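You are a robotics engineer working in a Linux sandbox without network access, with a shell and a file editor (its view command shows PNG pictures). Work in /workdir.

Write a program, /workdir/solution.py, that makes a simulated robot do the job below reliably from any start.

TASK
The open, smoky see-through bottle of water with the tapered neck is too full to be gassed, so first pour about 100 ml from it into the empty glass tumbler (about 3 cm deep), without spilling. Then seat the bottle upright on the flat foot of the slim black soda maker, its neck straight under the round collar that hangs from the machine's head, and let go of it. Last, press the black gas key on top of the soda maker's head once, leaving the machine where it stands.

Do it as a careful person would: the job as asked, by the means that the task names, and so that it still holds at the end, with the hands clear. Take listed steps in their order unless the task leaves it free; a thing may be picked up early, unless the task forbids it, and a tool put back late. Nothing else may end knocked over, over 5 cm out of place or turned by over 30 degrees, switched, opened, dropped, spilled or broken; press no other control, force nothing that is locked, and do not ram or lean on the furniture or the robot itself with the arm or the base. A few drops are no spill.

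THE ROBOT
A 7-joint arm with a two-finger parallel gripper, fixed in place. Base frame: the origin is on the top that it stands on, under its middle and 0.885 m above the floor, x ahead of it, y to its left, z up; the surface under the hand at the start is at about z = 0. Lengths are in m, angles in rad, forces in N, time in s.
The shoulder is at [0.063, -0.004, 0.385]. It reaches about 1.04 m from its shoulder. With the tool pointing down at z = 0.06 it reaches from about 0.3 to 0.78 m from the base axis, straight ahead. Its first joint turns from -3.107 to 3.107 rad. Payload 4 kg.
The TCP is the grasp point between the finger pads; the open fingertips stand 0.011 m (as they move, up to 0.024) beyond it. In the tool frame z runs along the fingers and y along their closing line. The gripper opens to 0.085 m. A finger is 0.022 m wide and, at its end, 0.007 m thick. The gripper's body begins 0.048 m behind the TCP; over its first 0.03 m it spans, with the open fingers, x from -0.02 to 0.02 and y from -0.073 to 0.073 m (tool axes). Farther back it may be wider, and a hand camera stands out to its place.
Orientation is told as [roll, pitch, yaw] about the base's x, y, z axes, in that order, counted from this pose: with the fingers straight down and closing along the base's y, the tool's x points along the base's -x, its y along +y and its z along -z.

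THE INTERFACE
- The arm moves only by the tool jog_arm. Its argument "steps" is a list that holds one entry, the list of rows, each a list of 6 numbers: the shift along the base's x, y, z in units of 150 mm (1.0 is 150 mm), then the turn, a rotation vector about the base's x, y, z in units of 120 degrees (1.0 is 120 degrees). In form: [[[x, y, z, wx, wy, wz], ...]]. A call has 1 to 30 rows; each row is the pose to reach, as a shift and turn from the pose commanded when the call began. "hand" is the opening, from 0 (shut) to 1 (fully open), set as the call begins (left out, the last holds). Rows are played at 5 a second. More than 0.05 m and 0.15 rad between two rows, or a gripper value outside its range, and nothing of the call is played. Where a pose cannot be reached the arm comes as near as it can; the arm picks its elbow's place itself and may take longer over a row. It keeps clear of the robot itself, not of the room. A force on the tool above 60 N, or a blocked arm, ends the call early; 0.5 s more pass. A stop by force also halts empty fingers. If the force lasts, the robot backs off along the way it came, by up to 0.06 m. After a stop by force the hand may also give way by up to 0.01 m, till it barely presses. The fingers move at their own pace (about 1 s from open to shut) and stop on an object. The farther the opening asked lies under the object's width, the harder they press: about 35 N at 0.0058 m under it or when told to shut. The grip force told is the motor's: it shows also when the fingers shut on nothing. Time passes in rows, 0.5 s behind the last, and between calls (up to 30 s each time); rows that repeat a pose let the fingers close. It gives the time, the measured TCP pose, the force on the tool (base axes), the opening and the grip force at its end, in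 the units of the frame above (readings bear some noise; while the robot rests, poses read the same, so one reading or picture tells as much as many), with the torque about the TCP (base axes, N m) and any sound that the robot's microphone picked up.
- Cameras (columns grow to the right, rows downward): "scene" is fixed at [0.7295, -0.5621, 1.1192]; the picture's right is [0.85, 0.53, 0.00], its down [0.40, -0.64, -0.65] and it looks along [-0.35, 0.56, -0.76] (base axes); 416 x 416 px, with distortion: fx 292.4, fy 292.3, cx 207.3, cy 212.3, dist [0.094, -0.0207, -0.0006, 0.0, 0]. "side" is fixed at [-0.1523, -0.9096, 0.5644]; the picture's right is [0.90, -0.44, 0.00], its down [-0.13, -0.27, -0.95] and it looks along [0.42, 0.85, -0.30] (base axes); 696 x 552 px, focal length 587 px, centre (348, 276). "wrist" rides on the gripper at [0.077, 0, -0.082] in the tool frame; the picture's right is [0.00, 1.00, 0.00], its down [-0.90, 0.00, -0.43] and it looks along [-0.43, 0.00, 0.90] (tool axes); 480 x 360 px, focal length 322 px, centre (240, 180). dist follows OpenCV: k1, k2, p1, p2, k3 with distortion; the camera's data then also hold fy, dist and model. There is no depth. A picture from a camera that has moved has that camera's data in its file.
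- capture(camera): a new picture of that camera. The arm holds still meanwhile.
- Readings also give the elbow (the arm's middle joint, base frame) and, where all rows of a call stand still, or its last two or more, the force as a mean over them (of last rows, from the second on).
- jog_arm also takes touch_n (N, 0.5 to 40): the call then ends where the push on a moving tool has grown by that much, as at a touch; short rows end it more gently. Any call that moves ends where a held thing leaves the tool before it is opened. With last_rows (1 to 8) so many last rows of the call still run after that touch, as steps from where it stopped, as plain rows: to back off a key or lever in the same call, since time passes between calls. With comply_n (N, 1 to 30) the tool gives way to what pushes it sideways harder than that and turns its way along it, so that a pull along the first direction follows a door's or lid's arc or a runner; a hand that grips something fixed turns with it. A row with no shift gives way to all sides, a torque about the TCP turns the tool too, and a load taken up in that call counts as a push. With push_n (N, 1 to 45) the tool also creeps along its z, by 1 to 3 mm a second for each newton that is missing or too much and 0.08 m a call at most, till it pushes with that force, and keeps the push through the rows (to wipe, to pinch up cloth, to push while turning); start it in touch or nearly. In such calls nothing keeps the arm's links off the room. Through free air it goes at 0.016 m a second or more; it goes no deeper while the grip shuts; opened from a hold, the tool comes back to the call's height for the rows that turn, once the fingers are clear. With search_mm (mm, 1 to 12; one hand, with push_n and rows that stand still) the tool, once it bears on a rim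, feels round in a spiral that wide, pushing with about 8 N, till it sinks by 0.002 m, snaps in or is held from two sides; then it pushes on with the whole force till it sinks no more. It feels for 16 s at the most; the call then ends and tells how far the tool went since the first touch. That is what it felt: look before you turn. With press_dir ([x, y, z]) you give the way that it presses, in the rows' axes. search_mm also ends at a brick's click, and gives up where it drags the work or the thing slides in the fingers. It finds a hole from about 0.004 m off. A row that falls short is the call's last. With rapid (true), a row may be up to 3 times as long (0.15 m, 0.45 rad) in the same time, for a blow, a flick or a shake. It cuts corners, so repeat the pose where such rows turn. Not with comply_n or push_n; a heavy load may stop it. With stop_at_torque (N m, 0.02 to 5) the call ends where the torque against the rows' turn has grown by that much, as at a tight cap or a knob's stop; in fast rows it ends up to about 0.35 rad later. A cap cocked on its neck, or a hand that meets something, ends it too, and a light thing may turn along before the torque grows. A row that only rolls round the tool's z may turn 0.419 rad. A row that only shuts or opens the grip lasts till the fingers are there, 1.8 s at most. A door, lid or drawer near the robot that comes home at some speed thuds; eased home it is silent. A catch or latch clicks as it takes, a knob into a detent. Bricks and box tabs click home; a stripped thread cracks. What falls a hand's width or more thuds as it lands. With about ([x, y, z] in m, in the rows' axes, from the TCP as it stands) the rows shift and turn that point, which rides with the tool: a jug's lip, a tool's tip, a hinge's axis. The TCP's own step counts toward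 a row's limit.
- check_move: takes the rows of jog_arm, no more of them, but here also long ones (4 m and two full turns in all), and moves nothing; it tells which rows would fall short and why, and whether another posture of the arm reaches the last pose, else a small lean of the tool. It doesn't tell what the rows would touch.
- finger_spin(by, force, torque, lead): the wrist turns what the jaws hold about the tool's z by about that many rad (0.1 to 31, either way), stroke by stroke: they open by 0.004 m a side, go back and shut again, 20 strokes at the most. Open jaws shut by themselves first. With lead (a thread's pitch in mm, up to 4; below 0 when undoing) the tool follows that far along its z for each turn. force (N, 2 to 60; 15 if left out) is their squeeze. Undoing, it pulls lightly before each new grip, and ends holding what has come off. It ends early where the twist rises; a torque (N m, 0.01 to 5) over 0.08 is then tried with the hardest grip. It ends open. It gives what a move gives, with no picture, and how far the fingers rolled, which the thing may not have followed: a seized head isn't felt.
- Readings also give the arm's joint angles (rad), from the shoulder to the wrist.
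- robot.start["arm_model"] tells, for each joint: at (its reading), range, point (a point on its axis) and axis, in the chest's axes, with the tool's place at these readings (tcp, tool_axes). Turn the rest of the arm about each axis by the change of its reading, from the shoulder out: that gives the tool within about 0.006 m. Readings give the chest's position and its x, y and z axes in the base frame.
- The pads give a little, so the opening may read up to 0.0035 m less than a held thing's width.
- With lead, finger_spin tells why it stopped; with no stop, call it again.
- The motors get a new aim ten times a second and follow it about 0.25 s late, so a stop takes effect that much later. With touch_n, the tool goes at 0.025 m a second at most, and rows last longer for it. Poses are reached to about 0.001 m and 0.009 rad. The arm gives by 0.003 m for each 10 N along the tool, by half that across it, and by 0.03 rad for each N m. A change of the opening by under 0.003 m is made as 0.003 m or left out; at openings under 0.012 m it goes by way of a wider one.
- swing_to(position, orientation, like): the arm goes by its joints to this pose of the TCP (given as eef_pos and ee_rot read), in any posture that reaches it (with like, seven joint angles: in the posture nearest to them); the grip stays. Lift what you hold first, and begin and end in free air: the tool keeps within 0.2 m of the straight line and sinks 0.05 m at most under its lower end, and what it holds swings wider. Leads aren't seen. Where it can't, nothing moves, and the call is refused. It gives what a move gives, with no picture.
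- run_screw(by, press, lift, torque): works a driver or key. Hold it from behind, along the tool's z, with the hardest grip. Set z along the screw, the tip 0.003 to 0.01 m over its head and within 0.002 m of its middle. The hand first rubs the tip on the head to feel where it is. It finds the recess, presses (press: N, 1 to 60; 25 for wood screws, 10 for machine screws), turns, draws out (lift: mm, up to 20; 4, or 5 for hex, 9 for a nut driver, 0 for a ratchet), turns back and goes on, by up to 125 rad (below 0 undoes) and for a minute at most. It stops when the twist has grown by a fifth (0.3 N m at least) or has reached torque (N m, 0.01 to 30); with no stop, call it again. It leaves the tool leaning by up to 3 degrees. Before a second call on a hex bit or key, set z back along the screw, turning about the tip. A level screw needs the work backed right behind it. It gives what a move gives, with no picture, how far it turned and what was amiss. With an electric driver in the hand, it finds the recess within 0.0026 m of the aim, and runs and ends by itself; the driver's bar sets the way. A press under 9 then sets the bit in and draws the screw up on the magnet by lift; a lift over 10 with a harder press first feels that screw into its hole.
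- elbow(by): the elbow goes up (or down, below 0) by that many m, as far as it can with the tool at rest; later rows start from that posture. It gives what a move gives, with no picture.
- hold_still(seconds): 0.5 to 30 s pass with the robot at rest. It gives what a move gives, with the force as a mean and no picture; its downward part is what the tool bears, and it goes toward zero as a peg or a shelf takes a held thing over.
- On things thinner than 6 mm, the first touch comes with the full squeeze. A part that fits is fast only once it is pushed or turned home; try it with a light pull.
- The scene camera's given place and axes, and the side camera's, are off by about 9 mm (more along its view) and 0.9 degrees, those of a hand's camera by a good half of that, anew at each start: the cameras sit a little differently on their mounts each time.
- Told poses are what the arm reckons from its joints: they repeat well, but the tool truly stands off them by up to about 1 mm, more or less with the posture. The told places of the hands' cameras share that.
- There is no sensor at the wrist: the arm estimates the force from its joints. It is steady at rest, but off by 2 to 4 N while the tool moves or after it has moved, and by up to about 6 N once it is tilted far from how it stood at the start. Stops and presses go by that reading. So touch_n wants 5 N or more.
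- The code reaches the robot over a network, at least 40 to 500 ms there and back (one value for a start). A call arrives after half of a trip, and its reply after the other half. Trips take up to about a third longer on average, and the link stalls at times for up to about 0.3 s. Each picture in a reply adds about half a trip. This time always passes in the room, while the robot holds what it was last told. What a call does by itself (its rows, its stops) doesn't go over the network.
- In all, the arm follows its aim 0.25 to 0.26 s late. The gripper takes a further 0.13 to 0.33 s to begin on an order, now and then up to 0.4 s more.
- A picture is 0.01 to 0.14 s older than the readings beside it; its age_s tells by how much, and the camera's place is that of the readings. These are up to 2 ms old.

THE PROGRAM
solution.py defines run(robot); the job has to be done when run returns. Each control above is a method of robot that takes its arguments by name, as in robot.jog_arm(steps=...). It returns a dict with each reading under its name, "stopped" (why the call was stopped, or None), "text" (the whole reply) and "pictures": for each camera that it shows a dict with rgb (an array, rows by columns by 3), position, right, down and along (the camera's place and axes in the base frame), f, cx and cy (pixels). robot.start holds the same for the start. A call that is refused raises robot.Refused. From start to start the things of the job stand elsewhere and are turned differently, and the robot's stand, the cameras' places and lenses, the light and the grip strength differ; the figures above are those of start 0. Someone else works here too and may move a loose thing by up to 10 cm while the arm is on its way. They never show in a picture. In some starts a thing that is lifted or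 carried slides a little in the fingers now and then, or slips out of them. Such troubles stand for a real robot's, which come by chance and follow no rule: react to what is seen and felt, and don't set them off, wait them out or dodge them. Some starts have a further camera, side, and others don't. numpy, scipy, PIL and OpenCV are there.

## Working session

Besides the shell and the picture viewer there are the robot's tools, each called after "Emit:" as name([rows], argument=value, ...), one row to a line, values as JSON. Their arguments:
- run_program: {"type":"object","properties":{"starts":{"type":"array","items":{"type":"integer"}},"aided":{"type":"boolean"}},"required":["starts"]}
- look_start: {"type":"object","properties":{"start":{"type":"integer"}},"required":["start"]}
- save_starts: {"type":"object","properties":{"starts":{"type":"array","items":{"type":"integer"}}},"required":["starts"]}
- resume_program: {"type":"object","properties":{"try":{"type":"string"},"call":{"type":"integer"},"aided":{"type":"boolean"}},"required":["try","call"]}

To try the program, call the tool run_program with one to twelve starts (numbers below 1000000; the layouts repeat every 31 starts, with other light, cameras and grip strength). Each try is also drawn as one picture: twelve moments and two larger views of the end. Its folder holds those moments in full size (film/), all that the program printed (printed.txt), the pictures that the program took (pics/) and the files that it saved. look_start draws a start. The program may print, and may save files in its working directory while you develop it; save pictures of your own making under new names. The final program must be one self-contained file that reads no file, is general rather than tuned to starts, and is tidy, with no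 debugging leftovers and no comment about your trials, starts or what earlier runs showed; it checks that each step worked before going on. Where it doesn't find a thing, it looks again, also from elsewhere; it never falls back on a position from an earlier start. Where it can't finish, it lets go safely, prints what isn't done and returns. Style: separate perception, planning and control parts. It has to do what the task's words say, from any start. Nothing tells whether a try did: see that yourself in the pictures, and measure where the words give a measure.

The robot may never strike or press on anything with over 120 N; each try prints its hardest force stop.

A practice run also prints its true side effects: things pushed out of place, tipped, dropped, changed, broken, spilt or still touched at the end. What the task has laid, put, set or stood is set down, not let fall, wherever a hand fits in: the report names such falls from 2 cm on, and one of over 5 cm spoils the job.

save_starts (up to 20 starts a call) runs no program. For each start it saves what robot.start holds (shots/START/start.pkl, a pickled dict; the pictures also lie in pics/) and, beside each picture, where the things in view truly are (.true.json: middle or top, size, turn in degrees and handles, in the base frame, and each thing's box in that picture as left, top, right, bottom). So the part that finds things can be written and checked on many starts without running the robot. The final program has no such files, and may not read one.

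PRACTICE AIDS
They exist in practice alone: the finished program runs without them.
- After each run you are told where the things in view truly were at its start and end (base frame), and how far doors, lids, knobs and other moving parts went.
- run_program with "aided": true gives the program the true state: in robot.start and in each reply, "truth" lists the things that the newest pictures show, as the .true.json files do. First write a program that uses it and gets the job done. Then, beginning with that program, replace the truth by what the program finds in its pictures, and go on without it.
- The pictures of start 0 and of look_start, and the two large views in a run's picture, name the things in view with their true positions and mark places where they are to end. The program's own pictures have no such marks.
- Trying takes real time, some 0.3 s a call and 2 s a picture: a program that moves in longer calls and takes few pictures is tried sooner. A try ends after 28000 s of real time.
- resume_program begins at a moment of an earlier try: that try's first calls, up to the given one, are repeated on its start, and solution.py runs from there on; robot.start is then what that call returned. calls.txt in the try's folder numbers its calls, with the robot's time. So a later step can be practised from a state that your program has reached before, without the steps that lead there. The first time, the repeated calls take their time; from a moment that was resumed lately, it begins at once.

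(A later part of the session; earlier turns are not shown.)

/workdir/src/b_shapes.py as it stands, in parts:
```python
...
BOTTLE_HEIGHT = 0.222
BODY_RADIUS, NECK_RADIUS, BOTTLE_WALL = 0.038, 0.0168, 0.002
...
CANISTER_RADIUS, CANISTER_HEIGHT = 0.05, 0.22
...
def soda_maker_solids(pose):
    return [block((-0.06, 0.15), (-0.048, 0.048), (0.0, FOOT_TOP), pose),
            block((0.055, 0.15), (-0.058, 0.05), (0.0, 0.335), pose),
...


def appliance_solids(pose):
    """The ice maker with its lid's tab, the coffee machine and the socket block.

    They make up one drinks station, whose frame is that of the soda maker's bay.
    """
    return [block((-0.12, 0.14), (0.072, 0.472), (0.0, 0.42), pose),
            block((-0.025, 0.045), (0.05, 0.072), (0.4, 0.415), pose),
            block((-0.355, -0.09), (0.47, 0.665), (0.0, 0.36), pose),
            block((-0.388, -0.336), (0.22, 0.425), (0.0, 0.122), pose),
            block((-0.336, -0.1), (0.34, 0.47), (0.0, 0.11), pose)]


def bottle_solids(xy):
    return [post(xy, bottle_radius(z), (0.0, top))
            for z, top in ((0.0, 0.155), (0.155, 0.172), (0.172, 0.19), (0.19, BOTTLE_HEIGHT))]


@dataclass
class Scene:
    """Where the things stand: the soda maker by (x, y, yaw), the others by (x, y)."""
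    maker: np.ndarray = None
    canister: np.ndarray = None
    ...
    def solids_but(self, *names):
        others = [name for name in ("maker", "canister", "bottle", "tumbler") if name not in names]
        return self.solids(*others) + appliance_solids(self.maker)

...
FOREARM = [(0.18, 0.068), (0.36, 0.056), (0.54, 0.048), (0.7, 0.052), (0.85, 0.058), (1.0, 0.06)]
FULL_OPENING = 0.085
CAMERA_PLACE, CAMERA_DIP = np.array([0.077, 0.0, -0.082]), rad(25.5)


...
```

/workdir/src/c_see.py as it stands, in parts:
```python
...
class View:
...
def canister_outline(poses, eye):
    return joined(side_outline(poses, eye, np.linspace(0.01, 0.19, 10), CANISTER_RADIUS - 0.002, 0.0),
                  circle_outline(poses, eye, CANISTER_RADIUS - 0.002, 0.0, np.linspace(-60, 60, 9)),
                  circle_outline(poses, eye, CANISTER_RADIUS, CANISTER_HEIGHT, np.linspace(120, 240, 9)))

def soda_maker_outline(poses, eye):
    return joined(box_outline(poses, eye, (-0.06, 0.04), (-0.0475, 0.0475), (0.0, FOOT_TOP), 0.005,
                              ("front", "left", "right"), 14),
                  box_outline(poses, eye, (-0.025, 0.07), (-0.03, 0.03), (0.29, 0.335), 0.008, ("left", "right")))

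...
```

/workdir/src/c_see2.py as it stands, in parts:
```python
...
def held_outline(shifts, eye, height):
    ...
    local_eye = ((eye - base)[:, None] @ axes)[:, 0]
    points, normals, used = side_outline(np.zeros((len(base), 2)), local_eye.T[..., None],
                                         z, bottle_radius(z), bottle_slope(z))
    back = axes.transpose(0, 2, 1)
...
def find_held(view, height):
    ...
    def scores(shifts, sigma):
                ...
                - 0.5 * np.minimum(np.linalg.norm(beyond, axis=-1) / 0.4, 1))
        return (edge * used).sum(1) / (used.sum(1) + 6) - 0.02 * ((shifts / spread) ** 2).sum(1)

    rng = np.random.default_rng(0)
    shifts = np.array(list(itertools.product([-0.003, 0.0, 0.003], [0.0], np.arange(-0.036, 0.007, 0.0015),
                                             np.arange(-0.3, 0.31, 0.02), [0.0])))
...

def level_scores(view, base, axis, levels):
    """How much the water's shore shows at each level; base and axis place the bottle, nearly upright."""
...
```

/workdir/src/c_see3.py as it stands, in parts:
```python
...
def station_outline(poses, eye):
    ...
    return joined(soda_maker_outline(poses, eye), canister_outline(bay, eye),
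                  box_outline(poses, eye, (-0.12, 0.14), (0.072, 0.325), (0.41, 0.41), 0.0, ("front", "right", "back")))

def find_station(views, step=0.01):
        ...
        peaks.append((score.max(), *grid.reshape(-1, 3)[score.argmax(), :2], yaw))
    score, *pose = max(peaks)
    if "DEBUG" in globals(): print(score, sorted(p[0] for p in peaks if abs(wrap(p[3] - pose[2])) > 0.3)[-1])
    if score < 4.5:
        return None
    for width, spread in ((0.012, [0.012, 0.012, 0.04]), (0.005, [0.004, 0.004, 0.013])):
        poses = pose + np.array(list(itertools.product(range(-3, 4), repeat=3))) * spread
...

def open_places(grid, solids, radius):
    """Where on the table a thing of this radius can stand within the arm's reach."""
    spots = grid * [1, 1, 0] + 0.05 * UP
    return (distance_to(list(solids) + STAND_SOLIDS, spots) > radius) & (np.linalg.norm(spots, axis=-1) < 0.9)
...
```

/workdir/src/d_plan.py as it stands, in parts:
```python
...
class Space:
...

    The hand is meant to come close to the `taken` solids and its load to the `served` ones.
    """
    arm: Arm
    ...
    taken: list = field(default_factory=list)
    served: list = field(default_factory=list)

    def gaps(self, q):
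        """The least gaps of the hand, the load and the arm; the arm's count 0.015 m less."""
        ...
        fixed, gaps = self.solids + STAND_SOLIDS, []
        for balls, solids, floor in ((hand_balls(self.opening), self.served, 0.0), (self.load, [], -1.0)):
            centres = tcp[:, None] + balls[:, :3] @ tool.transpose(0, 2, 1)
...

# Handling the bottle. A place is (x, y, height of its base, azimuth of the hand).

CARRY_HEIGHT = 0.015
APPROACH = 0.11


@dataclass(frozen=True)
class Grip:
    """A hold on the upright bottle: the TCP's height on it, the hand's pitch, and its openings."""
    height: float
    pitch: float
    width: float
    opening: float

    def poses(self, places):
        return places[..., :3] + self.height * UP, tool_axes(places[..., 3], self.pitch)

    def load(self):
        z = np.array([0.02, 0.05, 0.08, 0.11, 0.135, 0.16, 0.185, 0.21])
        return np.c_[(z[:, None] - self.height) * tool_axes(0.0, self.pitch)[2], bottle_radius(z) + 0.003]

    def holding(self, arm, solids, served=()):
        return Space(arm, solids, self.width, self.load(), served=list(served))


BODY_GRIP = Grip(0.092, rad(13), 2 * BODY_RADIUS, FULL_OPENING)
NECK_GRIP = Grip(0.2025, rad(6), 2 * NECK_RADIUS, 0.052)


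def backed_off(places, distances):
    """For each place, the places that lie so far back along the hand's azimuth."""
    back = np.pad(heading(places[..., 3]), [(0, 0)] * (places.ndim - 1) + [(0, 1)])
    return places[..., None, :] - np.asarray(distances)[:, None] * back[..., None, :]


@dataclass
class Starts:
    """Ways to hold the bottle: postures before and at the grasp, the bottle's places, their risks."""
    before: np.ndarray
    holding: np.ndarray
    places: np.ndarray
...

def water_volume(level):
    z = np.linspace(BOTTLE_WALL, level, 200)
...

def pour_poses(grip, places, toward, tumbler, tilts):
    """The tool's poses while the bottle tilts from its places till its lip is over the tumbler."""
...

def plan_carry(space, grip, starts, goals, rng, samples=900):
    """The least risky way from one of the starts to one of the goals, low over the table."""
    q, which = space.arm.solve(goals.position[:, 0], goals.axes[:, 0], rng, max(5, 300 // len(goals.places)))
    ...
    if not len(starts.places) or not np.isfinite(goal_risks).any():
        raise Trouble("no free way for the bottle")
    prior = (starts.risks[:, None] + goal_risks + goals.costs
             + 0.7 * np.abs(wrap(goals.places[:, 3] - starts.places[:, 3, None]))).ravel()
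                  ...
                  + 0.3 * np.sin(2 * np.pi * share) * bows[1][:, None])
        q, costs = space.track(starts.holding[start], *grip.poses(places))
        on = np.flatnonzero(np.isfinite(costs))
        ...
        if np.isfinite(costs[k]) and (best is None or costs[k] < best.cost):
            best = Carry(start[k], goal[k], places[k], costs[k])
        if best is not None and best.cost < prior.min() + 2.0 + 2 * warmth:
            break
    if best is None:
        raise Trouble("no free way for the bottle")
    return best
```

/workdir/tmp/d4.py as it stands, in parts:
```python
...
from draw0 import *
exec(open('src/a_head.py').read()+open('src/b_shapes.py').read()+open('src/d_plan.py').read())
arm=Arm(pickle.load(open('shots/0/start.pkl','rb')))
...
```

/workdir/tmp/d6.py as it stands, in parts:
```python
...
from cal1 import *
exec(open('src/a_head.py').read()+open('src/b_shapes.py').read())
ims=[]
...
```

View /workdir/tmp/v.png

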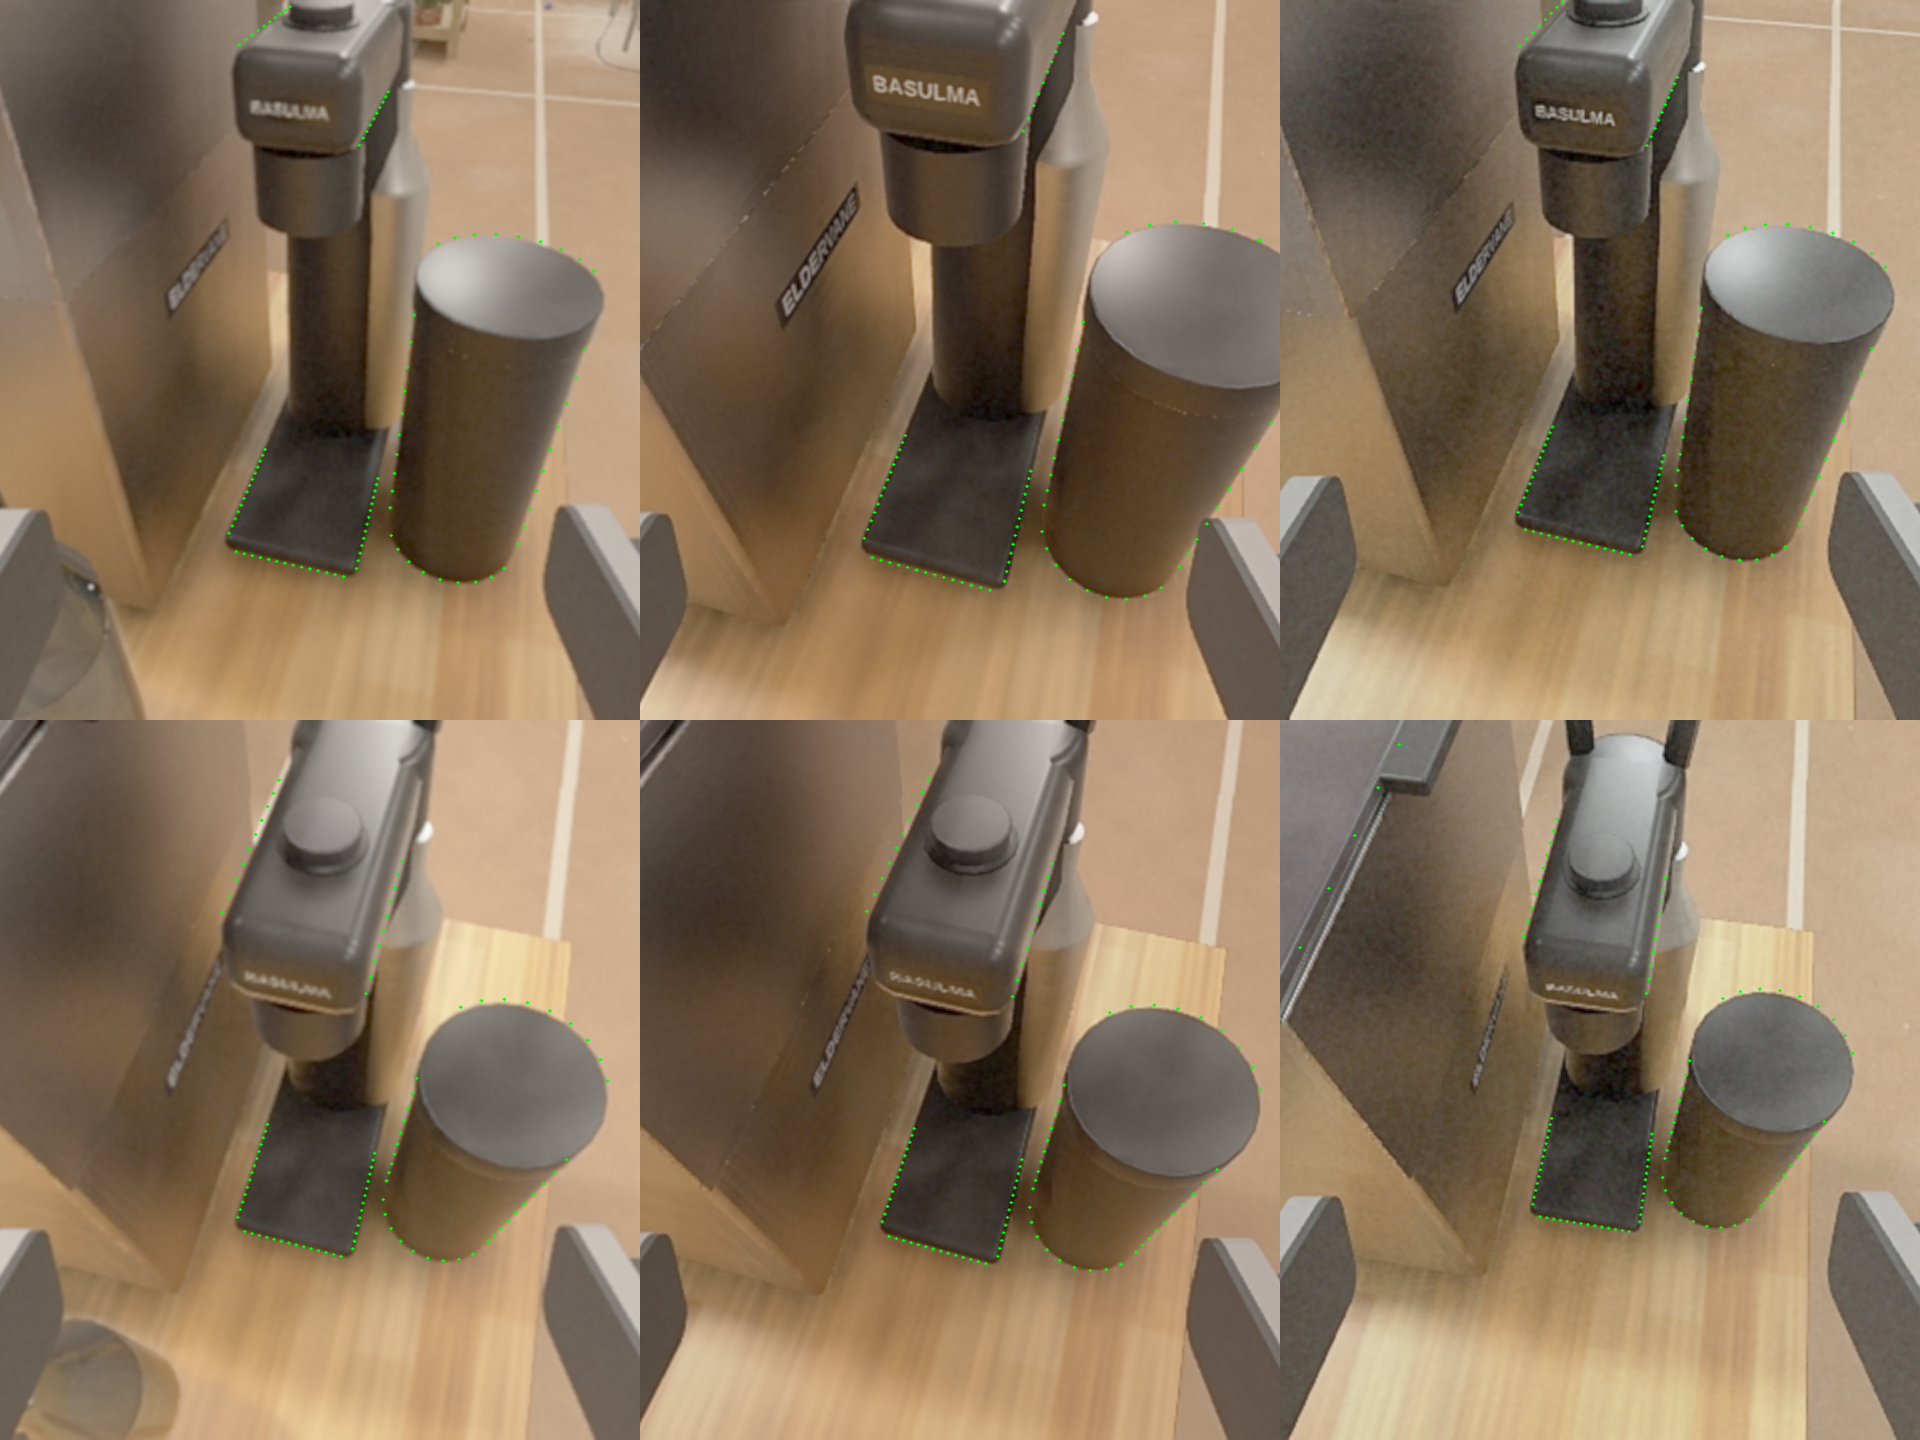

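```bash
cd /workdir; python - <<'EOF'
def sub(p,pairs):
    s=open(p).read()
    for a,b in pairs:
        assert a in s,(p,a); s=s.replace(a,b)
    open(p,'w').write(s)
sub('src/c_see.py',[("CANISTER_RADIUS - 0.002, 0.0),\n","CANISTER_RADIUS - 0.0025, 0.0),\n"),
 ("circle_outline(poses, eye, CANISTER_RADIUS, CANISTER_HEIGHT,","circle_outline(poses, eye, CANISTER_RADIUS - 0.0015, CANISTER_HEIGHT,"),
 ("(-0.06, 0.04), (-0.0475, 0.0475)","(-0.0595, 0.04), (-0.049, 0.049)"),("(-0.025, 0.07), (-0.03, 0.03)","(-0.025, 0.07), (-0.0286, 0.0286)")])
s=open('src/b_shapes.py').read()
a=s.index('def appliance_solids'); b=s.index('def bottle_solids')
s=s[:a]+'''def appliance_solids(pose):
    """The ice maker with its lid's tab, the coffee machine, and the socket block with its leads.

    They make up one drinks station, whose frame is that of the soda maker's bay.
    """
    return [block((-0.12, 0.14), (0.072, 0.472), (0.0, 0.42), pose),
            block((-0.025, 0.045), (0.05, 0.072), (0.4, 0.415), pose),
            block((-0.355, -0.09), (0.47, 0.665), (0.0, 0.36), pose),
            block((-0.388, -0.336), (0.22, 0.425), (0.0, 0.122), pose),
            block((-0.336, -0.1), (0.34, 0.47), (0.0, 0.11), pose)]


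def unfit_ground(pose):
    """Where the bottle must not come to stand: beyond the table's edges and on the station's cable."""
    spans = [((-3.0, 3.0), (-3.0, -0.2)), ((-3.0, 3.0), (0.55, 3.0)), ((-3.0, -1.13), (-3.0, 3.0)),
             ((0.33, 3.0), (-3.0, 3.0)), ((-0.45, -0.38), (0.32, 0.44)), ((-0.48, -0.44), (0.44, 0.55))]
    return [block(x, y, (-1.0, 0.05), pose) for x, y in spans]


'''+s[b:]
s=s.replace('''    """Where the things stand: the soda maker by (x, y, yaw), the others by (x, y)."""
    maker''','''    """Where the things stand: the station and the soda maker by (x, y, yaw), the others by (x, y)."""
    station: np.ndarray = None
    maker''').replace("appliance_solids(self.maker)","appliance_solids(self.station)")
s=s.replace("(-0.048, 0.048), (0.0, FOOT_TOP)","(-0.049, 0.049), (0.0, FOOT_TOP)")
open('src/b_shapes.py','w').write(s)

s=open('src/c_see3.py').read()
a=s.index('    if "DEBUG"'); b=s.index('def open_places')
s=s[:a].replace("    score, *pose = max(peaks)\n","")+'''    fits = []
    while peaks and len(fits) < 4:
        pose = np.array(max(peaks)[1:])
        peaks = [peak for peak in peaks if abs(wrap(peak[3] - pose[2])) > 0.15]
        for width, spread in ((0.012, [0.012, 0.012, 0.04]), (0.005, [0.004, 0.004, 0.013])):
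            poses = pose + np.array(list(itertools.product(range(-3, 4), repeat=3))) * spread
            scores = outline_scores(views, station_outline, poses, width)
            pose = poses[np.argmax(scores)]
        fits.append((scores.max(), *pose))
    score, *pose = max(fits)
    if "DEBUG" in globals(): print(np.round([f[0] for f in fits], 2).tolist())
    return fit_outline(views, station_outline, pose, reaches=(4, 3, 2))[0] if score > 0.33 else None


def search_near(views, outline, pose, solids, distance):
    """The best fit of a dark thing within that distance of a pose, and the share of its outline found."""
    shifts = np.arange(-distance, distance + 0.001, 0.007)
    poses = pose + np.array(list(itertools.product(*[shifts, shifts, rad(np.arange(-20, 21, 5))][:len(pose)])))
    poses = poses[np.argsort(-outline_scores(views, outline, poses, 0.007))[:30]]
    return fit_outline(views, outline, poses[np.argmax(outline_scores(views, outline, poses, 0.007, solids))], solids)


'''+s[b:]
s=s.replace("(-0.12, 0.14), (0.072, 0.325), (0.41, 0.41)","(-0.1215, 0.1375), (0.072, 0.325), (0.41, 0.41)").replace("grid * [1, 1, 0] + 0.05 * UP","grid * [1, 1, 0] + 0.01 * UP")
open('src/c_see3.py','w').write(s)

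s=open('src/c_see2.py').read()
s=s.replace('''        return (edge * used).sum(1) / (used.sum(1) + 6) - 0.02 * ((shifts / spread) ** 2).sum(1)''',
'''        unmoved = np.exp(-0.5 * ((shifts / [0.003, 0.002, 0.002, 0.03, 0.01]) ** 2).sum(1))
        return (edge * used).sum(1) / (used.sum(1) + 6) - 0.02 * ((shifts / spread) ** 2).sum(1) + 0.08 * unmoved''')
s=s.replace("np.arange(-0.036, 0.007, 0.0015)","np.arange(-0.036, 0.013, 0.0015)")
s=s.replace("    points, normals, used = side_outline(np.zeros((len(base), 2)), local_eye.T[..., None],\n                                         z, bottle_radius(z), bottle_slope(z))",
"    radius = bottle_radius(z) - np.where(z < 0.14, 0.0003, 0.0)\n    points, normals, used = side_outline(np.zeros((len(base), 2)), local_eye.T[..., None], z, radius, bottle_slope(z))")
a=s.index('def level_scores')
s=s[:a]+'''def shore_scores(view, xy, levels):
    """How much the water's far and near shore show at each level of the standing bottle."""
    toward = np.arctan2(view.eye[1] - xy[1], view.eye[0] - xy[0])
    scores = 0.0
    for degrees in (np.linspace(120, 240, 41), np.linspace(-55, 55, 37)):
        outward = heading(toward + rad(degrees))
        points = (on_table(xy) + levels[:, None, None] * UP
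                  + (bottle_radius(levels) - BOTTLE_WALL)[:, None, None] * outward)
        steps = colour_steps(view, points, sight_normals(points, np.cross(UP, outward), outward, view.eye), 1.2)
        warmer = np.clip((steps[..., 0] - steps[..., 2]) / 0.15, -0.3, 1)
        other = np.minimum(np.linalg.norm(steps, axis=-1) / 0.3, 1)
        scores = scores + ((warmer + other) * view.shows(points)).mean(1) / 4
    return scores


def water_level(sightings):
    """The water's level from views of the standing bottle, each with the bottle's place; None if unclear."""
    levels = np.arange(0.045, 0.19, 0.00025)
    scores = np.mean([shore_scores(view, xy, levels) for view, xy in sightings], 0)
    scores = ndimage.gaussian_filter1d(scores, 1.5)
    best = np.argmax(scores)
    rival = scores[np.abs(levels - levels[best]) > 0.005].max()
    if "DEBUG" in globals(): print('level', levels[best], scores[best], rival)
    return levels[best] if scores[best] > max(0.3, 1.2 * rival) else None


'''
open('src/c_see2.py','w').write(s)

s=open('src/d_plan.py').read()
s=s.replace('''    The hand is meant to come close to the `taken` solids and its load to the `served` ones.
''','''    The hand is meant to come close to the `taken` solids and its load to the `served` ones;
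    the `ground` solids count for the load alone.
''').replace('''    served: list = field(default_factory=list)
''','''    served: list = field(default_factory=list)
    ground: list = field(default_factory=list)
''').replace("(self.load, [], -1.0)","(self.load, self.ground, -1.0)")
a=s.index('# Handling the bottle.'); b=s.index('def water_volume'); c=s.index('def pour_poses'); e=s.index('def plan_carry')
head='''# Handling the bottle. A place is (x, y, height of its base, azimuth of the hand).

CARRY_HEIGHT = 0.015
APPROACH = 0.11
SEAT_RUN = 0.115


@dataclass(frozen=True)
class Grip:
    """A hold on the upright bottle: the TCP's height on it, the hand's pitch, and how far its axis lies ahead."""
    height: float = 0.092
    pitch: float = rad(13)
    ahead: float = 0.0

    def poses(self, places):
        azimuth = places[..., 3]
        return places[..., :3] + self.height * UP - self.ahead * heading(azimuth), tool_axes(azimuth, self.pitch)

    def frame(self, tcp, tool):
        """The middle of the held bottle's base, and its axes."""
        axes = tool @ tool_axes(0.0, self.pitch).T
        return tcp + axes @ [self.ahead, 0.0, -self.height], axes

    def place(self, tcp, tool):
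        base, axes = self.frame(tcp, tool)
        return np.r_[base, np.arctan2(axes[1, 0], axes[0, 0])]

    def shifted(self, shift):
        return Grip(self.height - shift[2], self.pitch - shift[3], self.ahead + shift[0])

    def space(self, arm, scene, *served):
        """The space for the hand with the bottle in it."""
        z = np.array([0.02, 0.05, 0.08, 0.11, 0.135, 0.16, 0.185, 0.21])
        load = np.c_[(z[:, None] - self.height) * tool_axes(0.0, self.pitch)[2], bottle_radius(z) + 0.003]
        return Space(arm, scene.solids_but("bottle", *served), FULL_OPENING, load,
                     served=scene.solids(*served), ground=unfit_ground(scene.station))


def backed_off(places, distances):
    """For each place, the places that lie so far back along the hand's azimuth."""
    back = np.pad(heading(places[..., 3]), [(0, 0)] * (places.ndim - 1) + [(0, 1)])
    return places[..., None, :] - np.asarray(distances)[:, None] * back[..., None, :]


def at_height(places, z):
    return places * [1, 1, 0, 1] + [0, 0, z, 0]


@dataclass
class Starts:
    """Ways to take the bottle: postures before and at the grasp, the lifted bottle's places, their risks."""
    before: np.ndarray
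    holding: np.ndarray
    places: np.ndarray
    risks: np.ndarray


@dataclass
class Goals:
    """Places to carry the bottle to, the tool's path that follows at each, and what that path is for."""
    places: np.ndarray
    position: np.ndarray
    axes: np.ndarray
    space: Space
    costs: np.ndarray
    least: float
    ends: np.ndarray


@dataclass
class Carry:
    before: np.ndarray
    places: np.ndarray
    end: np.ndarray
    cost: float


def grasp_starts(arm, scene, base, q, rng, azimuth=None):
    """All ways to take the bottle that stands at this base; with an azimuth, only the way on from posture q."""
    anew = azimuth is None
    azimuth = np.arange(-np.pi, np.pi, rad(5)) if anew else np.array([azimuth])
    places = np.c_[np.tile(base, (len(azimuth), 1)), azimuth]
    position, axes = Grip().poses(backed_off(places, np.linspace(APPROACH, 0.0, 6)))
    space = Space(arm, scene.solids_but("bottle"), taken=scene.solids("bottle"))
    before, which = arm.solve(position[:, 0], axes[:, 0], rng, 24) if anew else (q[None], np.array([0]))
    if anew:
        free = space.clearance(before) > 0.012
        before, which = before[free], which[free]
    holding, risks = space.track(before, position[which], axes[which], least=0.005)
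    risks += 0.15 * np.linalg.norm(before - q, axis=1)
    good = np.isfinite(risks)
    return Starts(before[good], holding[good], at_height(places[which[good]], CARRY_HEIGHT), risks[good])


'''
mid='''def pour_poses(grip, places, tumbler, tilts):
    """The tool's poses while the bottle tilts from its places till its lip is over the tumbler."""
    ahead, tilts = unit((on_table(tumbler) - places[:, :3]) * [1, 1, 0])[:, None], np.asarray(tilts)
    spin = turn((np.cross(UP, ahead) * tilts[:, None]).reshape(-1, 3)).reshape(len(places), -1, 3, 3)
    share = np.sin(np.pi / 2 * np.minimum(tilts / rad(55), 1.0))[:, None]
    upright_lip = places[:, None, :3] + NECK_RADIUS * ahead + BOTTLE_HEIGHT * UP
    lip = (1 - share) * upright_lip + share * (on_table(tumbler) + 0.004 * ahead)
    over_table = CARRY_HEIGHT + BOTTLE_HEIGHT * np.cos(tilts) + (BODY_RADIUS - NECK_RADIUS) * np.sin(tilts)
    lip[..., 2] = np.maximum(over_table, TUMBLER_HEIGHT + 0.022 + 0.055 * np.cos(tilts))
    tcp, tool = grip.poses(places)
    return lip + (spin @ (tcp[:, None] - upright_lip)[..., None])[..., 0], spin @ tool[:, None]


def pour_goals(arm, scene):
    """Places short of the tumbler, where the hand's camera has it in view.

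    The bottle then goes on beside the tumbler and tilts sideways, so that it lies on the lower finger.
    """
    toward, side, short = np.array(list(itertools.product(
        np.arange(-np.pi, np.pi, rad(7.5)), rad([-90, -78, 78, 90]), (0.03, 0.075, 0.12)))).T
    ends = np.c_[on_table(scene.tumbler, CARRY_HEIGHT) - 0.115 * heading(toward), toward - side]
    way = ends[:, None] - (np.c_[short + APPROACH, short + APPROACH / 2, short, short / 2, 0 * short][..., None]
                           * np.c_[heading(ends[:, 3]), 0 * short][:, None])
    way[:, :2, 2] = 0.0
    moves = Grip().poses(way), pour_poses(Grip(), ends, scene.tumbler, rad(np.arange(6, 91, 7.0)))
    position, axes = (np.concatenate(parts, 1) for parts in zip(*moves))
    return Goals(way[:, 2], position, axes, Grip().space(arm, scene, "tumbler"),
                 8 * (np.pi / 2 - np.abs(side)) + 10 * (0.12 - short), 0.008, ends)


def seat_places(maker, seats, runs):
    """Places so far short of the seats: high enough for the foot's edge, then low enough for the collar."""
    places = seats[..., None, :] - np.asarray(runs)[:, None] * np.r_[heading(maker[2]), 0.0]
    places[..., 2] = FOOT_TOP + np.interp(runs, [0.05, 0.08], [0.004, 0.009])
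    return places


def seat_goals(arm, scene):
    """Places before the soda maker's foot, from which the bottle goes straight in."""
    azimuth = scene.maker[2] + rad(np.arange(-4.0, 20.0, 0.5))
    seats = np.c_[np.tile(on_table(scene.maker, FOOT_TOP), (len(azimuth), 1)), azimuth]
    way = seat_places(scene.maker, seats, np.linspace(SEAT_RUN, 0.0, 12))
    return Goals(at_height(way[:, 0], CARRY_HEIGHT), *Grip().poses(way), Grip().space(arm, scene, "maker"),
                 np.zeros(len(seats)), -0.002, seats)


def resting_goals(arm, scene):
    """Free places near the bottle's way to the soda maker, where it can be taken anew from another side."""
    u, v, azimuth = np.array(list(itertools.product((-0.2, -0.26, -0.33, -0.42), (-0.1, -0.05, 0.0, 0.05),
                                                    np.arange(-np.pi, np.pi, rad(12))))).T
    places = np.c_[placed(np.c_[u, v, np.full(len(u), CARRY_HEIGHT)], scene.maker), azimuth]
    way = backed_off(at_height(places, 0.0), np.linspace(0.0, APPROACH, 5))
    return Goals(places, *Grip().poses(way), Space(arm, scene.solids_but("bottle")),
                 8 * np.hypot(u + 0.22, 2 * (v + 0.04)), 0.008, places)


'''
tail=s[e:]
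tail=tail.replace("def plan_carry(space, grip, starts, goals, rng, samples=900):","def plan_carry(space, starts, goals, rng, samples=900):").replace("*grip.poses(places))","*Grip().poses(places))")
tail=tail.replace("best = Carry(start[k], goal[k], places[k], costs[k])","best = Carry(starts.before[start[k]], places[k], goals.ends[goal[k]], costs[k])")
tail=tail.replace('raise Trouble("no free way for the bottle")\n    prior','return None\n    prior').replace('''    if best is None:
        raise Trouble("no free way for the bottle")
''','').replace("low over the table.","low over the table; None if there is none.")
tail+='''def key_poses(maker, heights):
    """Tool poses (n, heights) whose shut fingertips' lowest edge lies so high over the gas key."""
    azimuth, pitch = np.array(list(itertools.product(maker[2] + rad(np.arange(-10, 91, 10)),
                                                     rad([30, 40, 50, 60, 70])))).T
    axes = np.repeat(tool_axes(azimuth, pitch)[:, None], len(heights), 1)
    return placed(KEY_TOP, maker) + np.asarray(heights)[:, None] * UP - axes @ SHUT_TIP, axes, np.abs(pitch - rad(55))


'''
s=s[:a]+head+s[b:c]+mid+tail
open('src/d_plan.py','w').write(s)
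sub('src/b_shapes.py',[("FULL_OPENING = 0.085\n","FULL_OPENING = 0.085\nSHUT_TIP = np.array([-0.009, 0.0, 0.023])\n")])
EOF
cat > src/f_job.py <<'EOF'
# ---------------------------------------------------------------------------
# Control: looking
# ---------------------------------------------------------------------------

# Rounds of high views, as (azimuth, pitch, roll) of the tool in degrees.
SURVEYS = [[(65, 68, 0), (65, 33, 0), (38, 40, 20), (15, 68, 0), (10, 33, 0), (-40, 68, 0)],
           [(-85, 60, 0), (-35, 35, 0), (-10, 55, -25), (40, 68, 0), (50, 50, -25), (100, 55, 0)],
           [(135, 55, 0), (100, 30, 0), (25, 50, 0), (-70, 35, 0), (-130, 55, 0)]]
ALL_ROUND = rad(np.arange(-180.0, 180.0, 15.0))


class Looker:
    """Moves the open hand's camera about and keeps the scene up to date."""

    def __init__(self, driver, rng):
        self.driver, self.rng, self.scene = driver, rng, Scene()
        self.pictures, self.mount, self.rounds = [], None, 0
        self.overview, self.sightings = [], []

    def view(self):
        self.pictures.append(self.driver.picture())
        return View(self.pictures[-1]).set_mount(self.mount)

    def calibrate(self):
        self.mount = calibrate_mount(self.pictures[:12], self.mount)

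    def survey(self):
        """Takes a new round of views from high over everything."""
        driver, pictures = self.driver, []
        space = Space(driver.arm, UNSEEN_SOLIDS if self.scene.station is None else self.scene.solids_but())
        for azimuth, pitch, roll in rad(SURVEYS[self.rounds % len(SURVEYS)]):
            out = np.array([0.0, 0.04, 0.08, 0.12])
            position = [0.06, 0.0, 0.56] + (0.66 - 0.27 * pitch + out)[:, None] * heading(azimuth)
            try:
                route, _ = route_to_any(space, driver.q, position, tool_axes(azimuth + 0 * out, pitch, roll),
                                        self.rng, 5 * out)
            except Trouble:
                continue
            driver.swing(route)
            pictures.append(driver.picture())
        self.rounds += 1
        self.pictures += pictures
        self.calibrate()
        self.overview = [View(picture).set_mount(self.mount) for picture in pictures]

    def look_at(self, name, outline, pose, height, azimuths, dips, distances, doubtful=()):
        """A view of a thing's supposed pose, from where little of its outline is hidden."""
        driver = self.driver
        position, axes = camera_poses(on_table(pose, height), azimuths, rad(dips), distances)
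        others, hidden = self.scene.solids_but(name) + STAND_SOLIDS + BASE_COLUMN, []
        for eye in position + axes @ CAMERA_PLACE:
            points = outline(pose[None], eye)[0][0]
            sight = eye + np.linspace(0.0, 0.98, 25)[:, None, None] * (points - eye)
            hidden.append((distance_to(others, sight) < 0.003).any(0).mean())
        space = Space(driver.arm, self.scene.solids_but() + list(doubtful))
        route, _ = route_to_any(space, driver.q, position, axes, self.rng,
                                5 * np.array(hidden) + self.rng.normal(0, 0.1, len(hidden)))
        driver.swing(route)
        return self.view()

    def find_all(self):
        views = []
        for _ in SURVEYS:
            self.survey()
            views += self.overview
            pose = find_station(views)
            if pose is not None:
                break
        else:
            raise Trouble("the soda maker was not found")
        self.overview = views
        self.scene = Scene(pose, pose, placed(CANISTER_BAY, pose)[:2])
        self.find_bottle()
        self.find_tumbler()

    def _search(self, name, candidates, close_view, locate):
        """Looks closely at the likely places of a loose thing; first where it stood last, then all over."""
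        last = getattr(self.scene, name)
        for attempt in range(4):
            if attempt == 0 and last is not None:
                places = [last]
            else:
                if attempt:
                    self.survey()
                places = candidates(self.overview, self.scene.solids_but(name) + unfit_ground(self.scene.station))
            for place in places:
                for _ in range(2):
                    setattr(self.scene, name, place)
                    try:
                        view = close_view(place)
                    except Trouble:
                        break
                    if locate(view):
                        return
                    seen = candidates([view], self.scene.solids_but(name) + unfit_ground(self.scene.station))
                    if not seen:
                        break
                    place = seen[0]
            setattr(self.scene, name, last)
        raise Trouble(f"the {name} was not found standing on the table")

    def find_bottle(self):
        def close_view(place):
            return self.look_at("bottle", bottle_outline, place, 0.11, ALL_ROUND, (42, 52), (0.33, 0.38),
                                [post(place, 0.12, (0.0, 0.2))])
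        self._search("bottle", bottle_candidates, close_view, self.locate_bottle)

    def find_tumbler(self):
        def close_view(place):
            return self.look_at("tumbler", tumbler_outline, place, 0.08, ALL_ROUND, (55, 68), (0.3, 0.36),
                                [post(self.scene.bottle, 0.1, (0.0, 0.2))])
        self._search("tumbler", tumbler_candidates, close_view, self.locate_tumbler)

    def locate_bottle(self, view):
        """Refines the bottle's place in a close view. Tells whether it is there."""
        place, share = search_near([view], bottle_outline, self.scene.bottle, self.scene.solids_but("bottle", "tumbler"), 0.021)
        if share < 0.45 or water_level([(view, place)]) is None:
            return False
        self.scene.bottle = place
        self.sightings.append((view, place))
        return True

    def locate_tumbler(self, view):
        """Refines the tumbler's place in a close view. Tells whether it is there."""
        place, share = fit_outline([view], tumbler_outline, self.scene.tumbler, self.scene.solids_but("tumbler"), line=True)
        if share < 0.55:
            return False
        self.scene.tumbler = place
        return True

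    def has_tumbler_in(self, view):
        rim = tumbler_outline(self.scene.tumbler[None], view.eye)[0][0]
        return view.shows(rim, self.scene.solids_but("tumbler")).mean() > 0.5

    def find_maker(self):
        """Refines the poses of the soda maker and the canister beside it in close views."""
        scene, views = self.scene, []
        for dips in ((40, 46, 52), (58, 64, 70), (35, 45, 55, 65)):
            try:
                views.append(self.look_at("maker", soda_maker_outline, scene.maker, 0.13,
                                          scene.maker[2] + rad(np.arange(0, 26, 5)), dips, (0.38, 0.44, 0.5)))
            except Trouble:
                continue
            maker, share = fit_outline(views, soda_maker_outline, scene.maker, scene.solids_but("maker"))
            if share < 0.55:
                maker, share = search_near(views, soda_maker_outline, scene.maker, scene.solids_but("maker"), 0.1)
            if share >= 0.55:
                break
        else:
            raise Trouble("the soda maker was not found from close by")
        scene.maker = maker
        for distance in (0.007, 0.11):
            canister, share = search_near(views, canister_outline, scene.canister, scene.solids_but("canister"), distance)
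            if share > 0.5:
                scene.canister = canister
                return

    def water(self):
        """The volume in the bottle, from the views since it was last poured from."""
        level = water_level(self.sightings)
        if level is None:
            self.sightings = []
            self.find_bottle()
            level = water_level(self.sightings)
        return water_volume(level)

    def seat_miss(self):
        """The place of the bottle on the foot, as seen from the backed-off hand, or None."""
        view = self.view().relative_to(FOOT_TOP * UP, np.eye(3))
        place, share = search_near([view], bottle_outline, self.scene.maker[:2], (), 0.021)
        return place if share > 0.3 else None

    def held_shift(self, grip):
        """How the bottle has shifted from this grip."""
        view = View(self.driver.picture(), open_hand=False).set_mount(self.mount)
        return find_held(view.relative_to(*grip.frame(self.driver.tcp, self.driver.axes)), grip.height)


# ---------------------------------------------------------------------------
# Control: the job
# ---------------------------------------------------------------------------

POUR_ML, POUR_SHORT_ML = 100.0, 12.0
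CHECK_TILT = rad(56)


class Slipped(Trouble):
    """The bottle has to be taken anew."""


class Job:
    def __init__(self, robot):
        self.rng = np.random.default_rng(0)
        self.driver = Driver(robot)
        self.arm = self.driver.arm
        self.looker = Looker(self.driver, self.rng)
        self.grip = None
        self.facing = None
        self.base_height = 0.0
        self.tumbler_in_view = False

    @property
    def scene(self):
        return self.looker.scene

    @property
    def place(self):
        return self.grip.place(self.driver.tcp, self.driver.axes)

    # Taking, carrying and setting down

    def look_ahead(self):
        """From before the bottle, checks its place and, if that is in view, the tumbler's."""
        view = self.looker.view()
        self.facing = Grip().place(self.driver.tcp, self.driver.axes)[3]
        if not self.looker.locate_bottle(view):
            self.facing = None
            self.rise()
            self.looker.find_bottle()
        self.tumbler_in_view = self.facing is not None and self.looker.has_tumbler_in(view)
        if self.tumbler_in_view and not self.looker.locate_tumbler(view):
            self.facing, self.tumbler_in_view = None, False
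            self.rise()
            self.looker.find_tumbler()

    def rise(self):
        """Lifts the empty hand straight up as far as there is room."""
        driver = self.driver
        for lift in (0.16, 0.08):
            position = driver.tcp + np.linspace(0, lift, 6)[:, None] * UP
            axes = np.tile(driver.axes, (6, 1, 1))
            if np.isfinite(Space(self.arm, self.scene.solids_but("bottle")).track(driver.q[None], position[None], axes[None])[1]):
                driver.glide(position, axes)
                return

    def plan(self, goals, azimuth=None):
        starts = grasp_starts(self.arm, self.scene, on_table(self.scene.bottle), self.driver.q, self.rng, azimuth)
        return plan_carry(Grip().space(self.arm, self.scene), starts, goals(self.arm, self.scene), self.rng)

    def face_bottle(self, goals):
        """Brings the hand before the bottle so that it can be carried to one of the goals. Gives that carry."""
        came_for_this = False
        for _ in range(6):
            here = None if self.facing is None else self.plan(goals, self.facing)
            if here is not None and came_for_this:
                return here
            best = self.plan(goals)
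            if here is not None and (best is None or here.cost < best.cost + 2.0):
                return here
            if best is None and goals is not resting_goals:
                self.move_bottle(self.face_bottle(resting_goals))
                continue
            route = None if best is None else joint_route(Space(self.arm, self.scene.solids_but()), self.driver.q,
                                                          best.before, self.rng)
            if route is not None:
                self.driver.swing(route)
                self.look_ahead()
                came_for_this = True
        raise Trouble("there is no free way to take the bottle")

    def move(self, position, axes, **options):
        """Moves the held bottle."""
        stop = self.driver.glide(position, axes, **options)
        if self.driver.opening < 2 * BODY_RADIUS - 0.012:
            raise Slipped("the bottle left the fingers")
        if stop and "touch_n" not in options:
            raise Slipped(f"the bottle's motion was stopped ({stop})")
        return stop

    def check_grip(self, most):
        """Follows up how the bottle lies in the fingers. Tells whether it has shifted."""
        shift, score = self.looker.held_shift(self.grip)
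        if score < 0.25:
            raise Slipped("the bottle is not seen in the fingers")
        if (np.abs(shift[[0, 2, 3]]) < [0.004, 0.0025, rad(2.5)]).all():
            return False
        self.grip = self.grip.shifted(shift)
        if self.grip.height - Grip().height > most or abs(self.grip.pitch - Grip().pitch) > rad(7):
            raise Slipped("the bottle slid in the fingers")
        return True

    def grasp(self, place):
        driver, grip = self.driver, Grip()
        self.facing = None
        stop = (driver.glide(*grip.poses(backed_off(place, [APPROACH - 0.01, 0.06])))
                or driver.glide(*grip.poses(place[None]), speed=0.05))
        self.grip = grip
        if stop:
            raise Slipped(f"the hand was stopped on its way to the bottle ({stop})")
        driver.set_opening(0.0)
        if abs(driver.opening - 2 * BODY_RADIUS) > 0.007:
            raise Slipped("the fingers did not close on the bottle")

    def carry(self, places, most=0.02):
        """Carries the bottle through the places, with a look at the grip after each stretch."""
        way = np.r_[0, np.cumsum(np.linalg.norm(np.diff(places, axis=0) * [1, 1, 1, 0.2], axis=1))]
        stretch = np.ceil(way / (way[-1] + 1e-9) * np.ceil(way[-1] / 0.25))
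        for part in np.unique(stretch):
            self.move(*self.grip.poses(places[stretch == part]))
            while self.check_grip(most):
                self.move(*self.grip.poses(places[stretch == part][-1:]), speed=0.05)

    def set_down(self, z=0.0):
        """Lowers the bottle till it touches, lets go and backs off."""
        place = self.place
        if place[2] > z + 0.005:
            self.move(*self.grip.poses(at_height(place, z + 0.004)[None]), speed=0.04)
        if not self.move(*self.grip.poses(at_height(place, z - 0.006)[None]), speed=0.012, touch_n=6.0):
            self.move(*self.grip.poses(at_height(place, z - 0.014)[None]), speed=0.012, touch_n=6.0)
        self.let_go(z)

    def let_go(self, z):
        driver, place = self.driver, self.place
        driver.set_opening(FULL_OPENING)
        self.scene.bottle, self.grip = place[:2], None
        back = -heading(place[3])
        clear = np.array([driver.tcp + 0.06 * back, Grip().poses(backed_off(at_height(place, z), [APPROACH]))[0][0]])
        if driver.glide(clear, np.array([driver.axes, tool_axes(place[3], Grip().pitch)]), speed=0.07):
            raise Trouble("the hand was stopped as it left the bottle")

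    def recover(self):
        """After a slip: stands the bottle on the table if it is still held, and looks for it."""
        try:
            if self.driver.opening < 2 * BODY_RADIUS - 0.012:
                self.let_go(0.0)
            else:
                self.set_down()
        except Slipped:
            self.let_go(0.0)
        self.look_ahead()

    def move_bottle(self, carry):
        try:
            self.grasp(at_height(carry.places[0], 0.0))
            self.carry(carry.places)
        except Slipped:
            pass
        self.recover()

    # Pouring

    def tilt(self, place, begin, end, **options):
        tilts = np.linspace(begin, end, int(abs(end - begin) / rad(3)) + 2)[1:]
        position, axes = pour_poses(self.grip, place[None], self.scene.tumbler, tilts)
        self.move(position[0], axes[0], **options)

    @property
    def tilted(self):
        return np.arccos(np.clip(self.grip.frame(self.driver.tcp, self.driver.axes)[1][2, 2], -1, 1))

    def pour_out(self, place, tilt):
        """Tilts the bottle over the tumbler till it has run down to what it keeps at that tilt."""
        near = min(CHECK_TILT, tilt - rad(15))
        try:
            self.tilt(place, 0.0, near)
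            self.check_grip(0.028)
            self.tilt(place, near, tilt - rad(9), spin=0.3)
            self.looker.sightings = []
            self.tilt(place, tilt - rad(9), tilt - rad(0.7), spin=0.06)
            self.tilt(place, self.tilted, tilt, spin=0.03)
            self.driver.wait(5.0)
        finally:
            if self.driver.opening > 2 * BODY_RADIUS - 0.012:
                reached = self.tilted
                self.tilt(place, reached, min(reached, near))
                try:
                    self.check_grip(1.0)
                finally:
                    self.tilt(place, min(reached, near), 0.0)
        return reached

    def pour(self):
        full, tilt, slips = None, None, 0
        for _ in range(14):
            if tilt is not None and full - self.looker.water() > POUR_ML - POUR_SHORT_ML:
                return
            carry = self.face_bottle(pour_goals)
            water = self.looker.water()
            full = full or water
            if not self.tumbler_in_view or np.linalg.norm(np.ptp(carry.places[:, :2], axis=0)) > 0.15:
                self.move_bottle(carry)
                continue
            aim = tilt_keeping(full - POUR_ML) + POUR_LAG
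            if tilt is not None:
                aim = min(max(aim, tilt + tilt_keeping(full - POUR_ML) - tilt_keeping(water)), aim + rad(1.5))
            try:
                self.grasp(at_height(carry.places[0], 0.0))
                self.carry(np.vstack([carry.places, np.linspace(carry.places[-1], carry.end, 5)]),
                           0.008 if slips < 3 else 0.02)
                tilt = self.pour_out(carry.end, aim)
                self.carry(np.linspace(carry.end, carry.places[-1], 5), 0.03)
            except Slipped:
                slips += 1
            self.recover()
        raise Trouble("the water could not be poured")

    # Seating and pressing

    def seat(self):
        self.looker.find_maker()
        self.facing = None
        for attempt in range(8):
            carry = self.face_bottle(seat_goals)
            try:
                self.grasp(at_height(carry.places[0], 0.0))
                self.carry(carry.places)
                self.slide_in(carry.end)
            except Slipped:
                self.recover()
                continue
            self.set_down(FOOT_TOP)
            return
        raise Trouble("the bottle could not be seated")

    def slide_in(self, seat):
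        runs = [SEAT_RUN, 0.08, 0.05, 0.0]
        for run in runs:
            self.move(*self.grip.poses(seat_places(self.scene.maker, seat, [run])), speed=0.04)
            while self.check_grip(0.03):
                self.move(*self.grip.poses(seat_places(self.scene.maker, seat, [run])), speed=0.04)

    def press_key(self):
        driver = self.driver
        driver.set_opening(0.0)
        position, axes, cost = key_poses(self.scene.maker, [0.05, 0.012, -0.014])
        space = Space(self.arm, self.scene.solids_but(), 0.0)
        route, k = route_to_any(space, driver.q, position[:, 0], axes[:, 0], self.rng, cost, margin=0.02)
        driver.swing(route)
        driver.glide(position[k, 1:2], axes[k, 1:2], speed=0.05)
        driver.glide(position[k, 2:], axes[k, 2:], speed=0.012, touch_n=15.0)
        depth = position[k, 1, 2] - 0.012 - driver.tcp[2]
        driver.glide(position[k, :1], axes[k, :1], speed=0.06)


POUR_LAG = rad(0.5)


def run(robot):
    job = Job(robot)
    job.looker.find_all()
    job.pour()
    job.seat()
    job.press_key()
EOF
cat > tmp/t8.py <<'EOF'
exec(open('/workdir/tmp/dev.py').read())
DEBUG=1
np.set_printoptions(precision=1)
for s in [0,2,3,5,6,8,11,14]:
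    start,T,log=pickle.load(open(f'runs/005_start{s}/data.pkl','rb'))
    m=np.load(f'tmp/m6_{s}.npy'); pose,bo,tu=truth_of(T)
    V=[View(p).set_mount(m) for p in [l[1] for l in log if l[0]=='survey']]
    p=find_station(V); print(s,None if p is None else (p-pose)*1000)
    W={l[0]:View(l[1]).set_mount(m) for l in log}
    for t in ('bottle','bottle_low'):
        b,sh=search_near([W[t]],bottle_outline,bo+0.008,(),0.021); print('  ',t,(b-bo)*1000,round(sh,2),end=' '); water_level([(W[t],b)])
for s in [0,2,3,5,6]:
    start,log=pickle.load(open(f'runs/007_start{s}/data.pkl','rb')); m=np.load(f'tmp/m6_{s}.npy')
    for l in log:
        if l[0] in('pre','off'):
            v=View(l[1]['wrist']).set_mount(m); bo=np.array(l[4]['soda bottle']['centre'][:2])
            b,sh=search_near([v],bottle_outline,bo+0.008,(),0.021); print(s,l[0],(b-bo)*1000,round(sh,2),end=' '); water_level([(v,b)])
EOF
python tmp/t8.py
```

```text
[0.39, 0.27, 0.39, 0.16]
0 [1.4 1.4 5.6]
   bottle [0.3 1.2] 0.76 level 0.11725000000000006 0.84147316 0.48198485
   bottle_low [0.6 1.8] 0.9 level 0.11725000000000006 0.90904146 0.30585524
[0.57, 0.48, 0.43, 0.15]
2 [0.  0.1 4. ]
   bottle [-0.3 -1.1] 0.9 level 0.11575000000000006 0.7809289 0.4787943
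   bottle_low [-0.3 -0.6] 0.78 level 0.11650000000000006 0.9210612 0.2969585
[0.54, 0.44, 0.47, 0.14]
3 [-0.2  0.8  0.4]
   bottle [-1.2 -0.5] 0.76 level 0.11650000000000006 0.7725186 0.38774878
   bottle_low [-1.3 -0.1] 0.8 level 0.11775000000000006 0.8485311 0.47452825
[0.47, 0.46, 0.63, 0.13]
5 [ 1.8 -0.3  1.3]
   bottle [-0.   0.1] 0.86 level 0.11750000000000006 0.8193395 0.42604032
   bottle_low [0.1 0.8] 0.74 level 0.11700000000000006 0.86850554 0.3128647
[0.59, 0.62, 0.4, 0.54]
6 [2.2 1.7 2.5]
   bottle [-0.3  0.7] 0.92 level 0.11725000000000006 0.8856859 0.38691556
   bottle_low [-0.4  0.6] 0.84 level 0.11775000000000006 0.89619327 0.33845022
[0.56, 0.42, 0.56, 0.31]
8 [-0.  -0.5  0.6]
   bottle [-3.   2.6] 0.52 level 0.11300000000000006 0.79798794 0.4664981
   bottle_low [-0.2 -0.5] 0.64 level 0.11825000000000006 0.83267486 0.39881927
[0.58, 0.51, 0.18, 0.13]
11 [0.7 0.2 3. ]
   bottle [-0.3  0.1] 0.88 level 0.11775000000000006 0.90604687 0.48440012
   bottle_low [-0.2 -0.7] 0.82 level 0.11775000000000006 0.88297755 0.46644896
[0.68, 0.5, 0.61, 0.38]
14 [ 2.2 -0.5 -2. ]
   bottle [0.1 0.1] 0.88 level 0.11700000000000006 0.7601886 0.4494864
   bottle_low [ 0.7 -0.1] 0.88 level 0.11775000000000006 0.87318164 0.54331917
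0 pre [-0.3  0.4] 0.77 level 0.11725000000000006 0.5840367 0.3165787
0 off [-0.7  0.9] 0.77 level 0.11700000000000006 0.92892164 0.3108176
2 pre [-0.2 -0.7] 0.81 level 0.11650000000000006 0.933449 0.23147102
2 off [ 0.1 -0.8] 0.94 level 0.11425000000000006 0.7811235 0.33820525
3 pre [-0.6 -0.3] 0.97 level 0.11800000000000006 0.7558532 0.37480876
3 off [-0.8 -0.4] 0.84 level 0.10900000000000006 0.56205446 0.30382007
5 pre [-0.2  0.7] 0.84 level 0.11750000000000006 0.77618223 0.3438201
5 off [-0.1 -0.3] 0.77 level 0.09200000000000004 0.7957467 0.4125426
6 pre [-0.5  0.2] 0.9 level 0.11800000000000006 0.85181266 0.26176468
6 off [1.3 0.3] 0.84 level 0.10725000000000005 0.80739486 0.32676265
```

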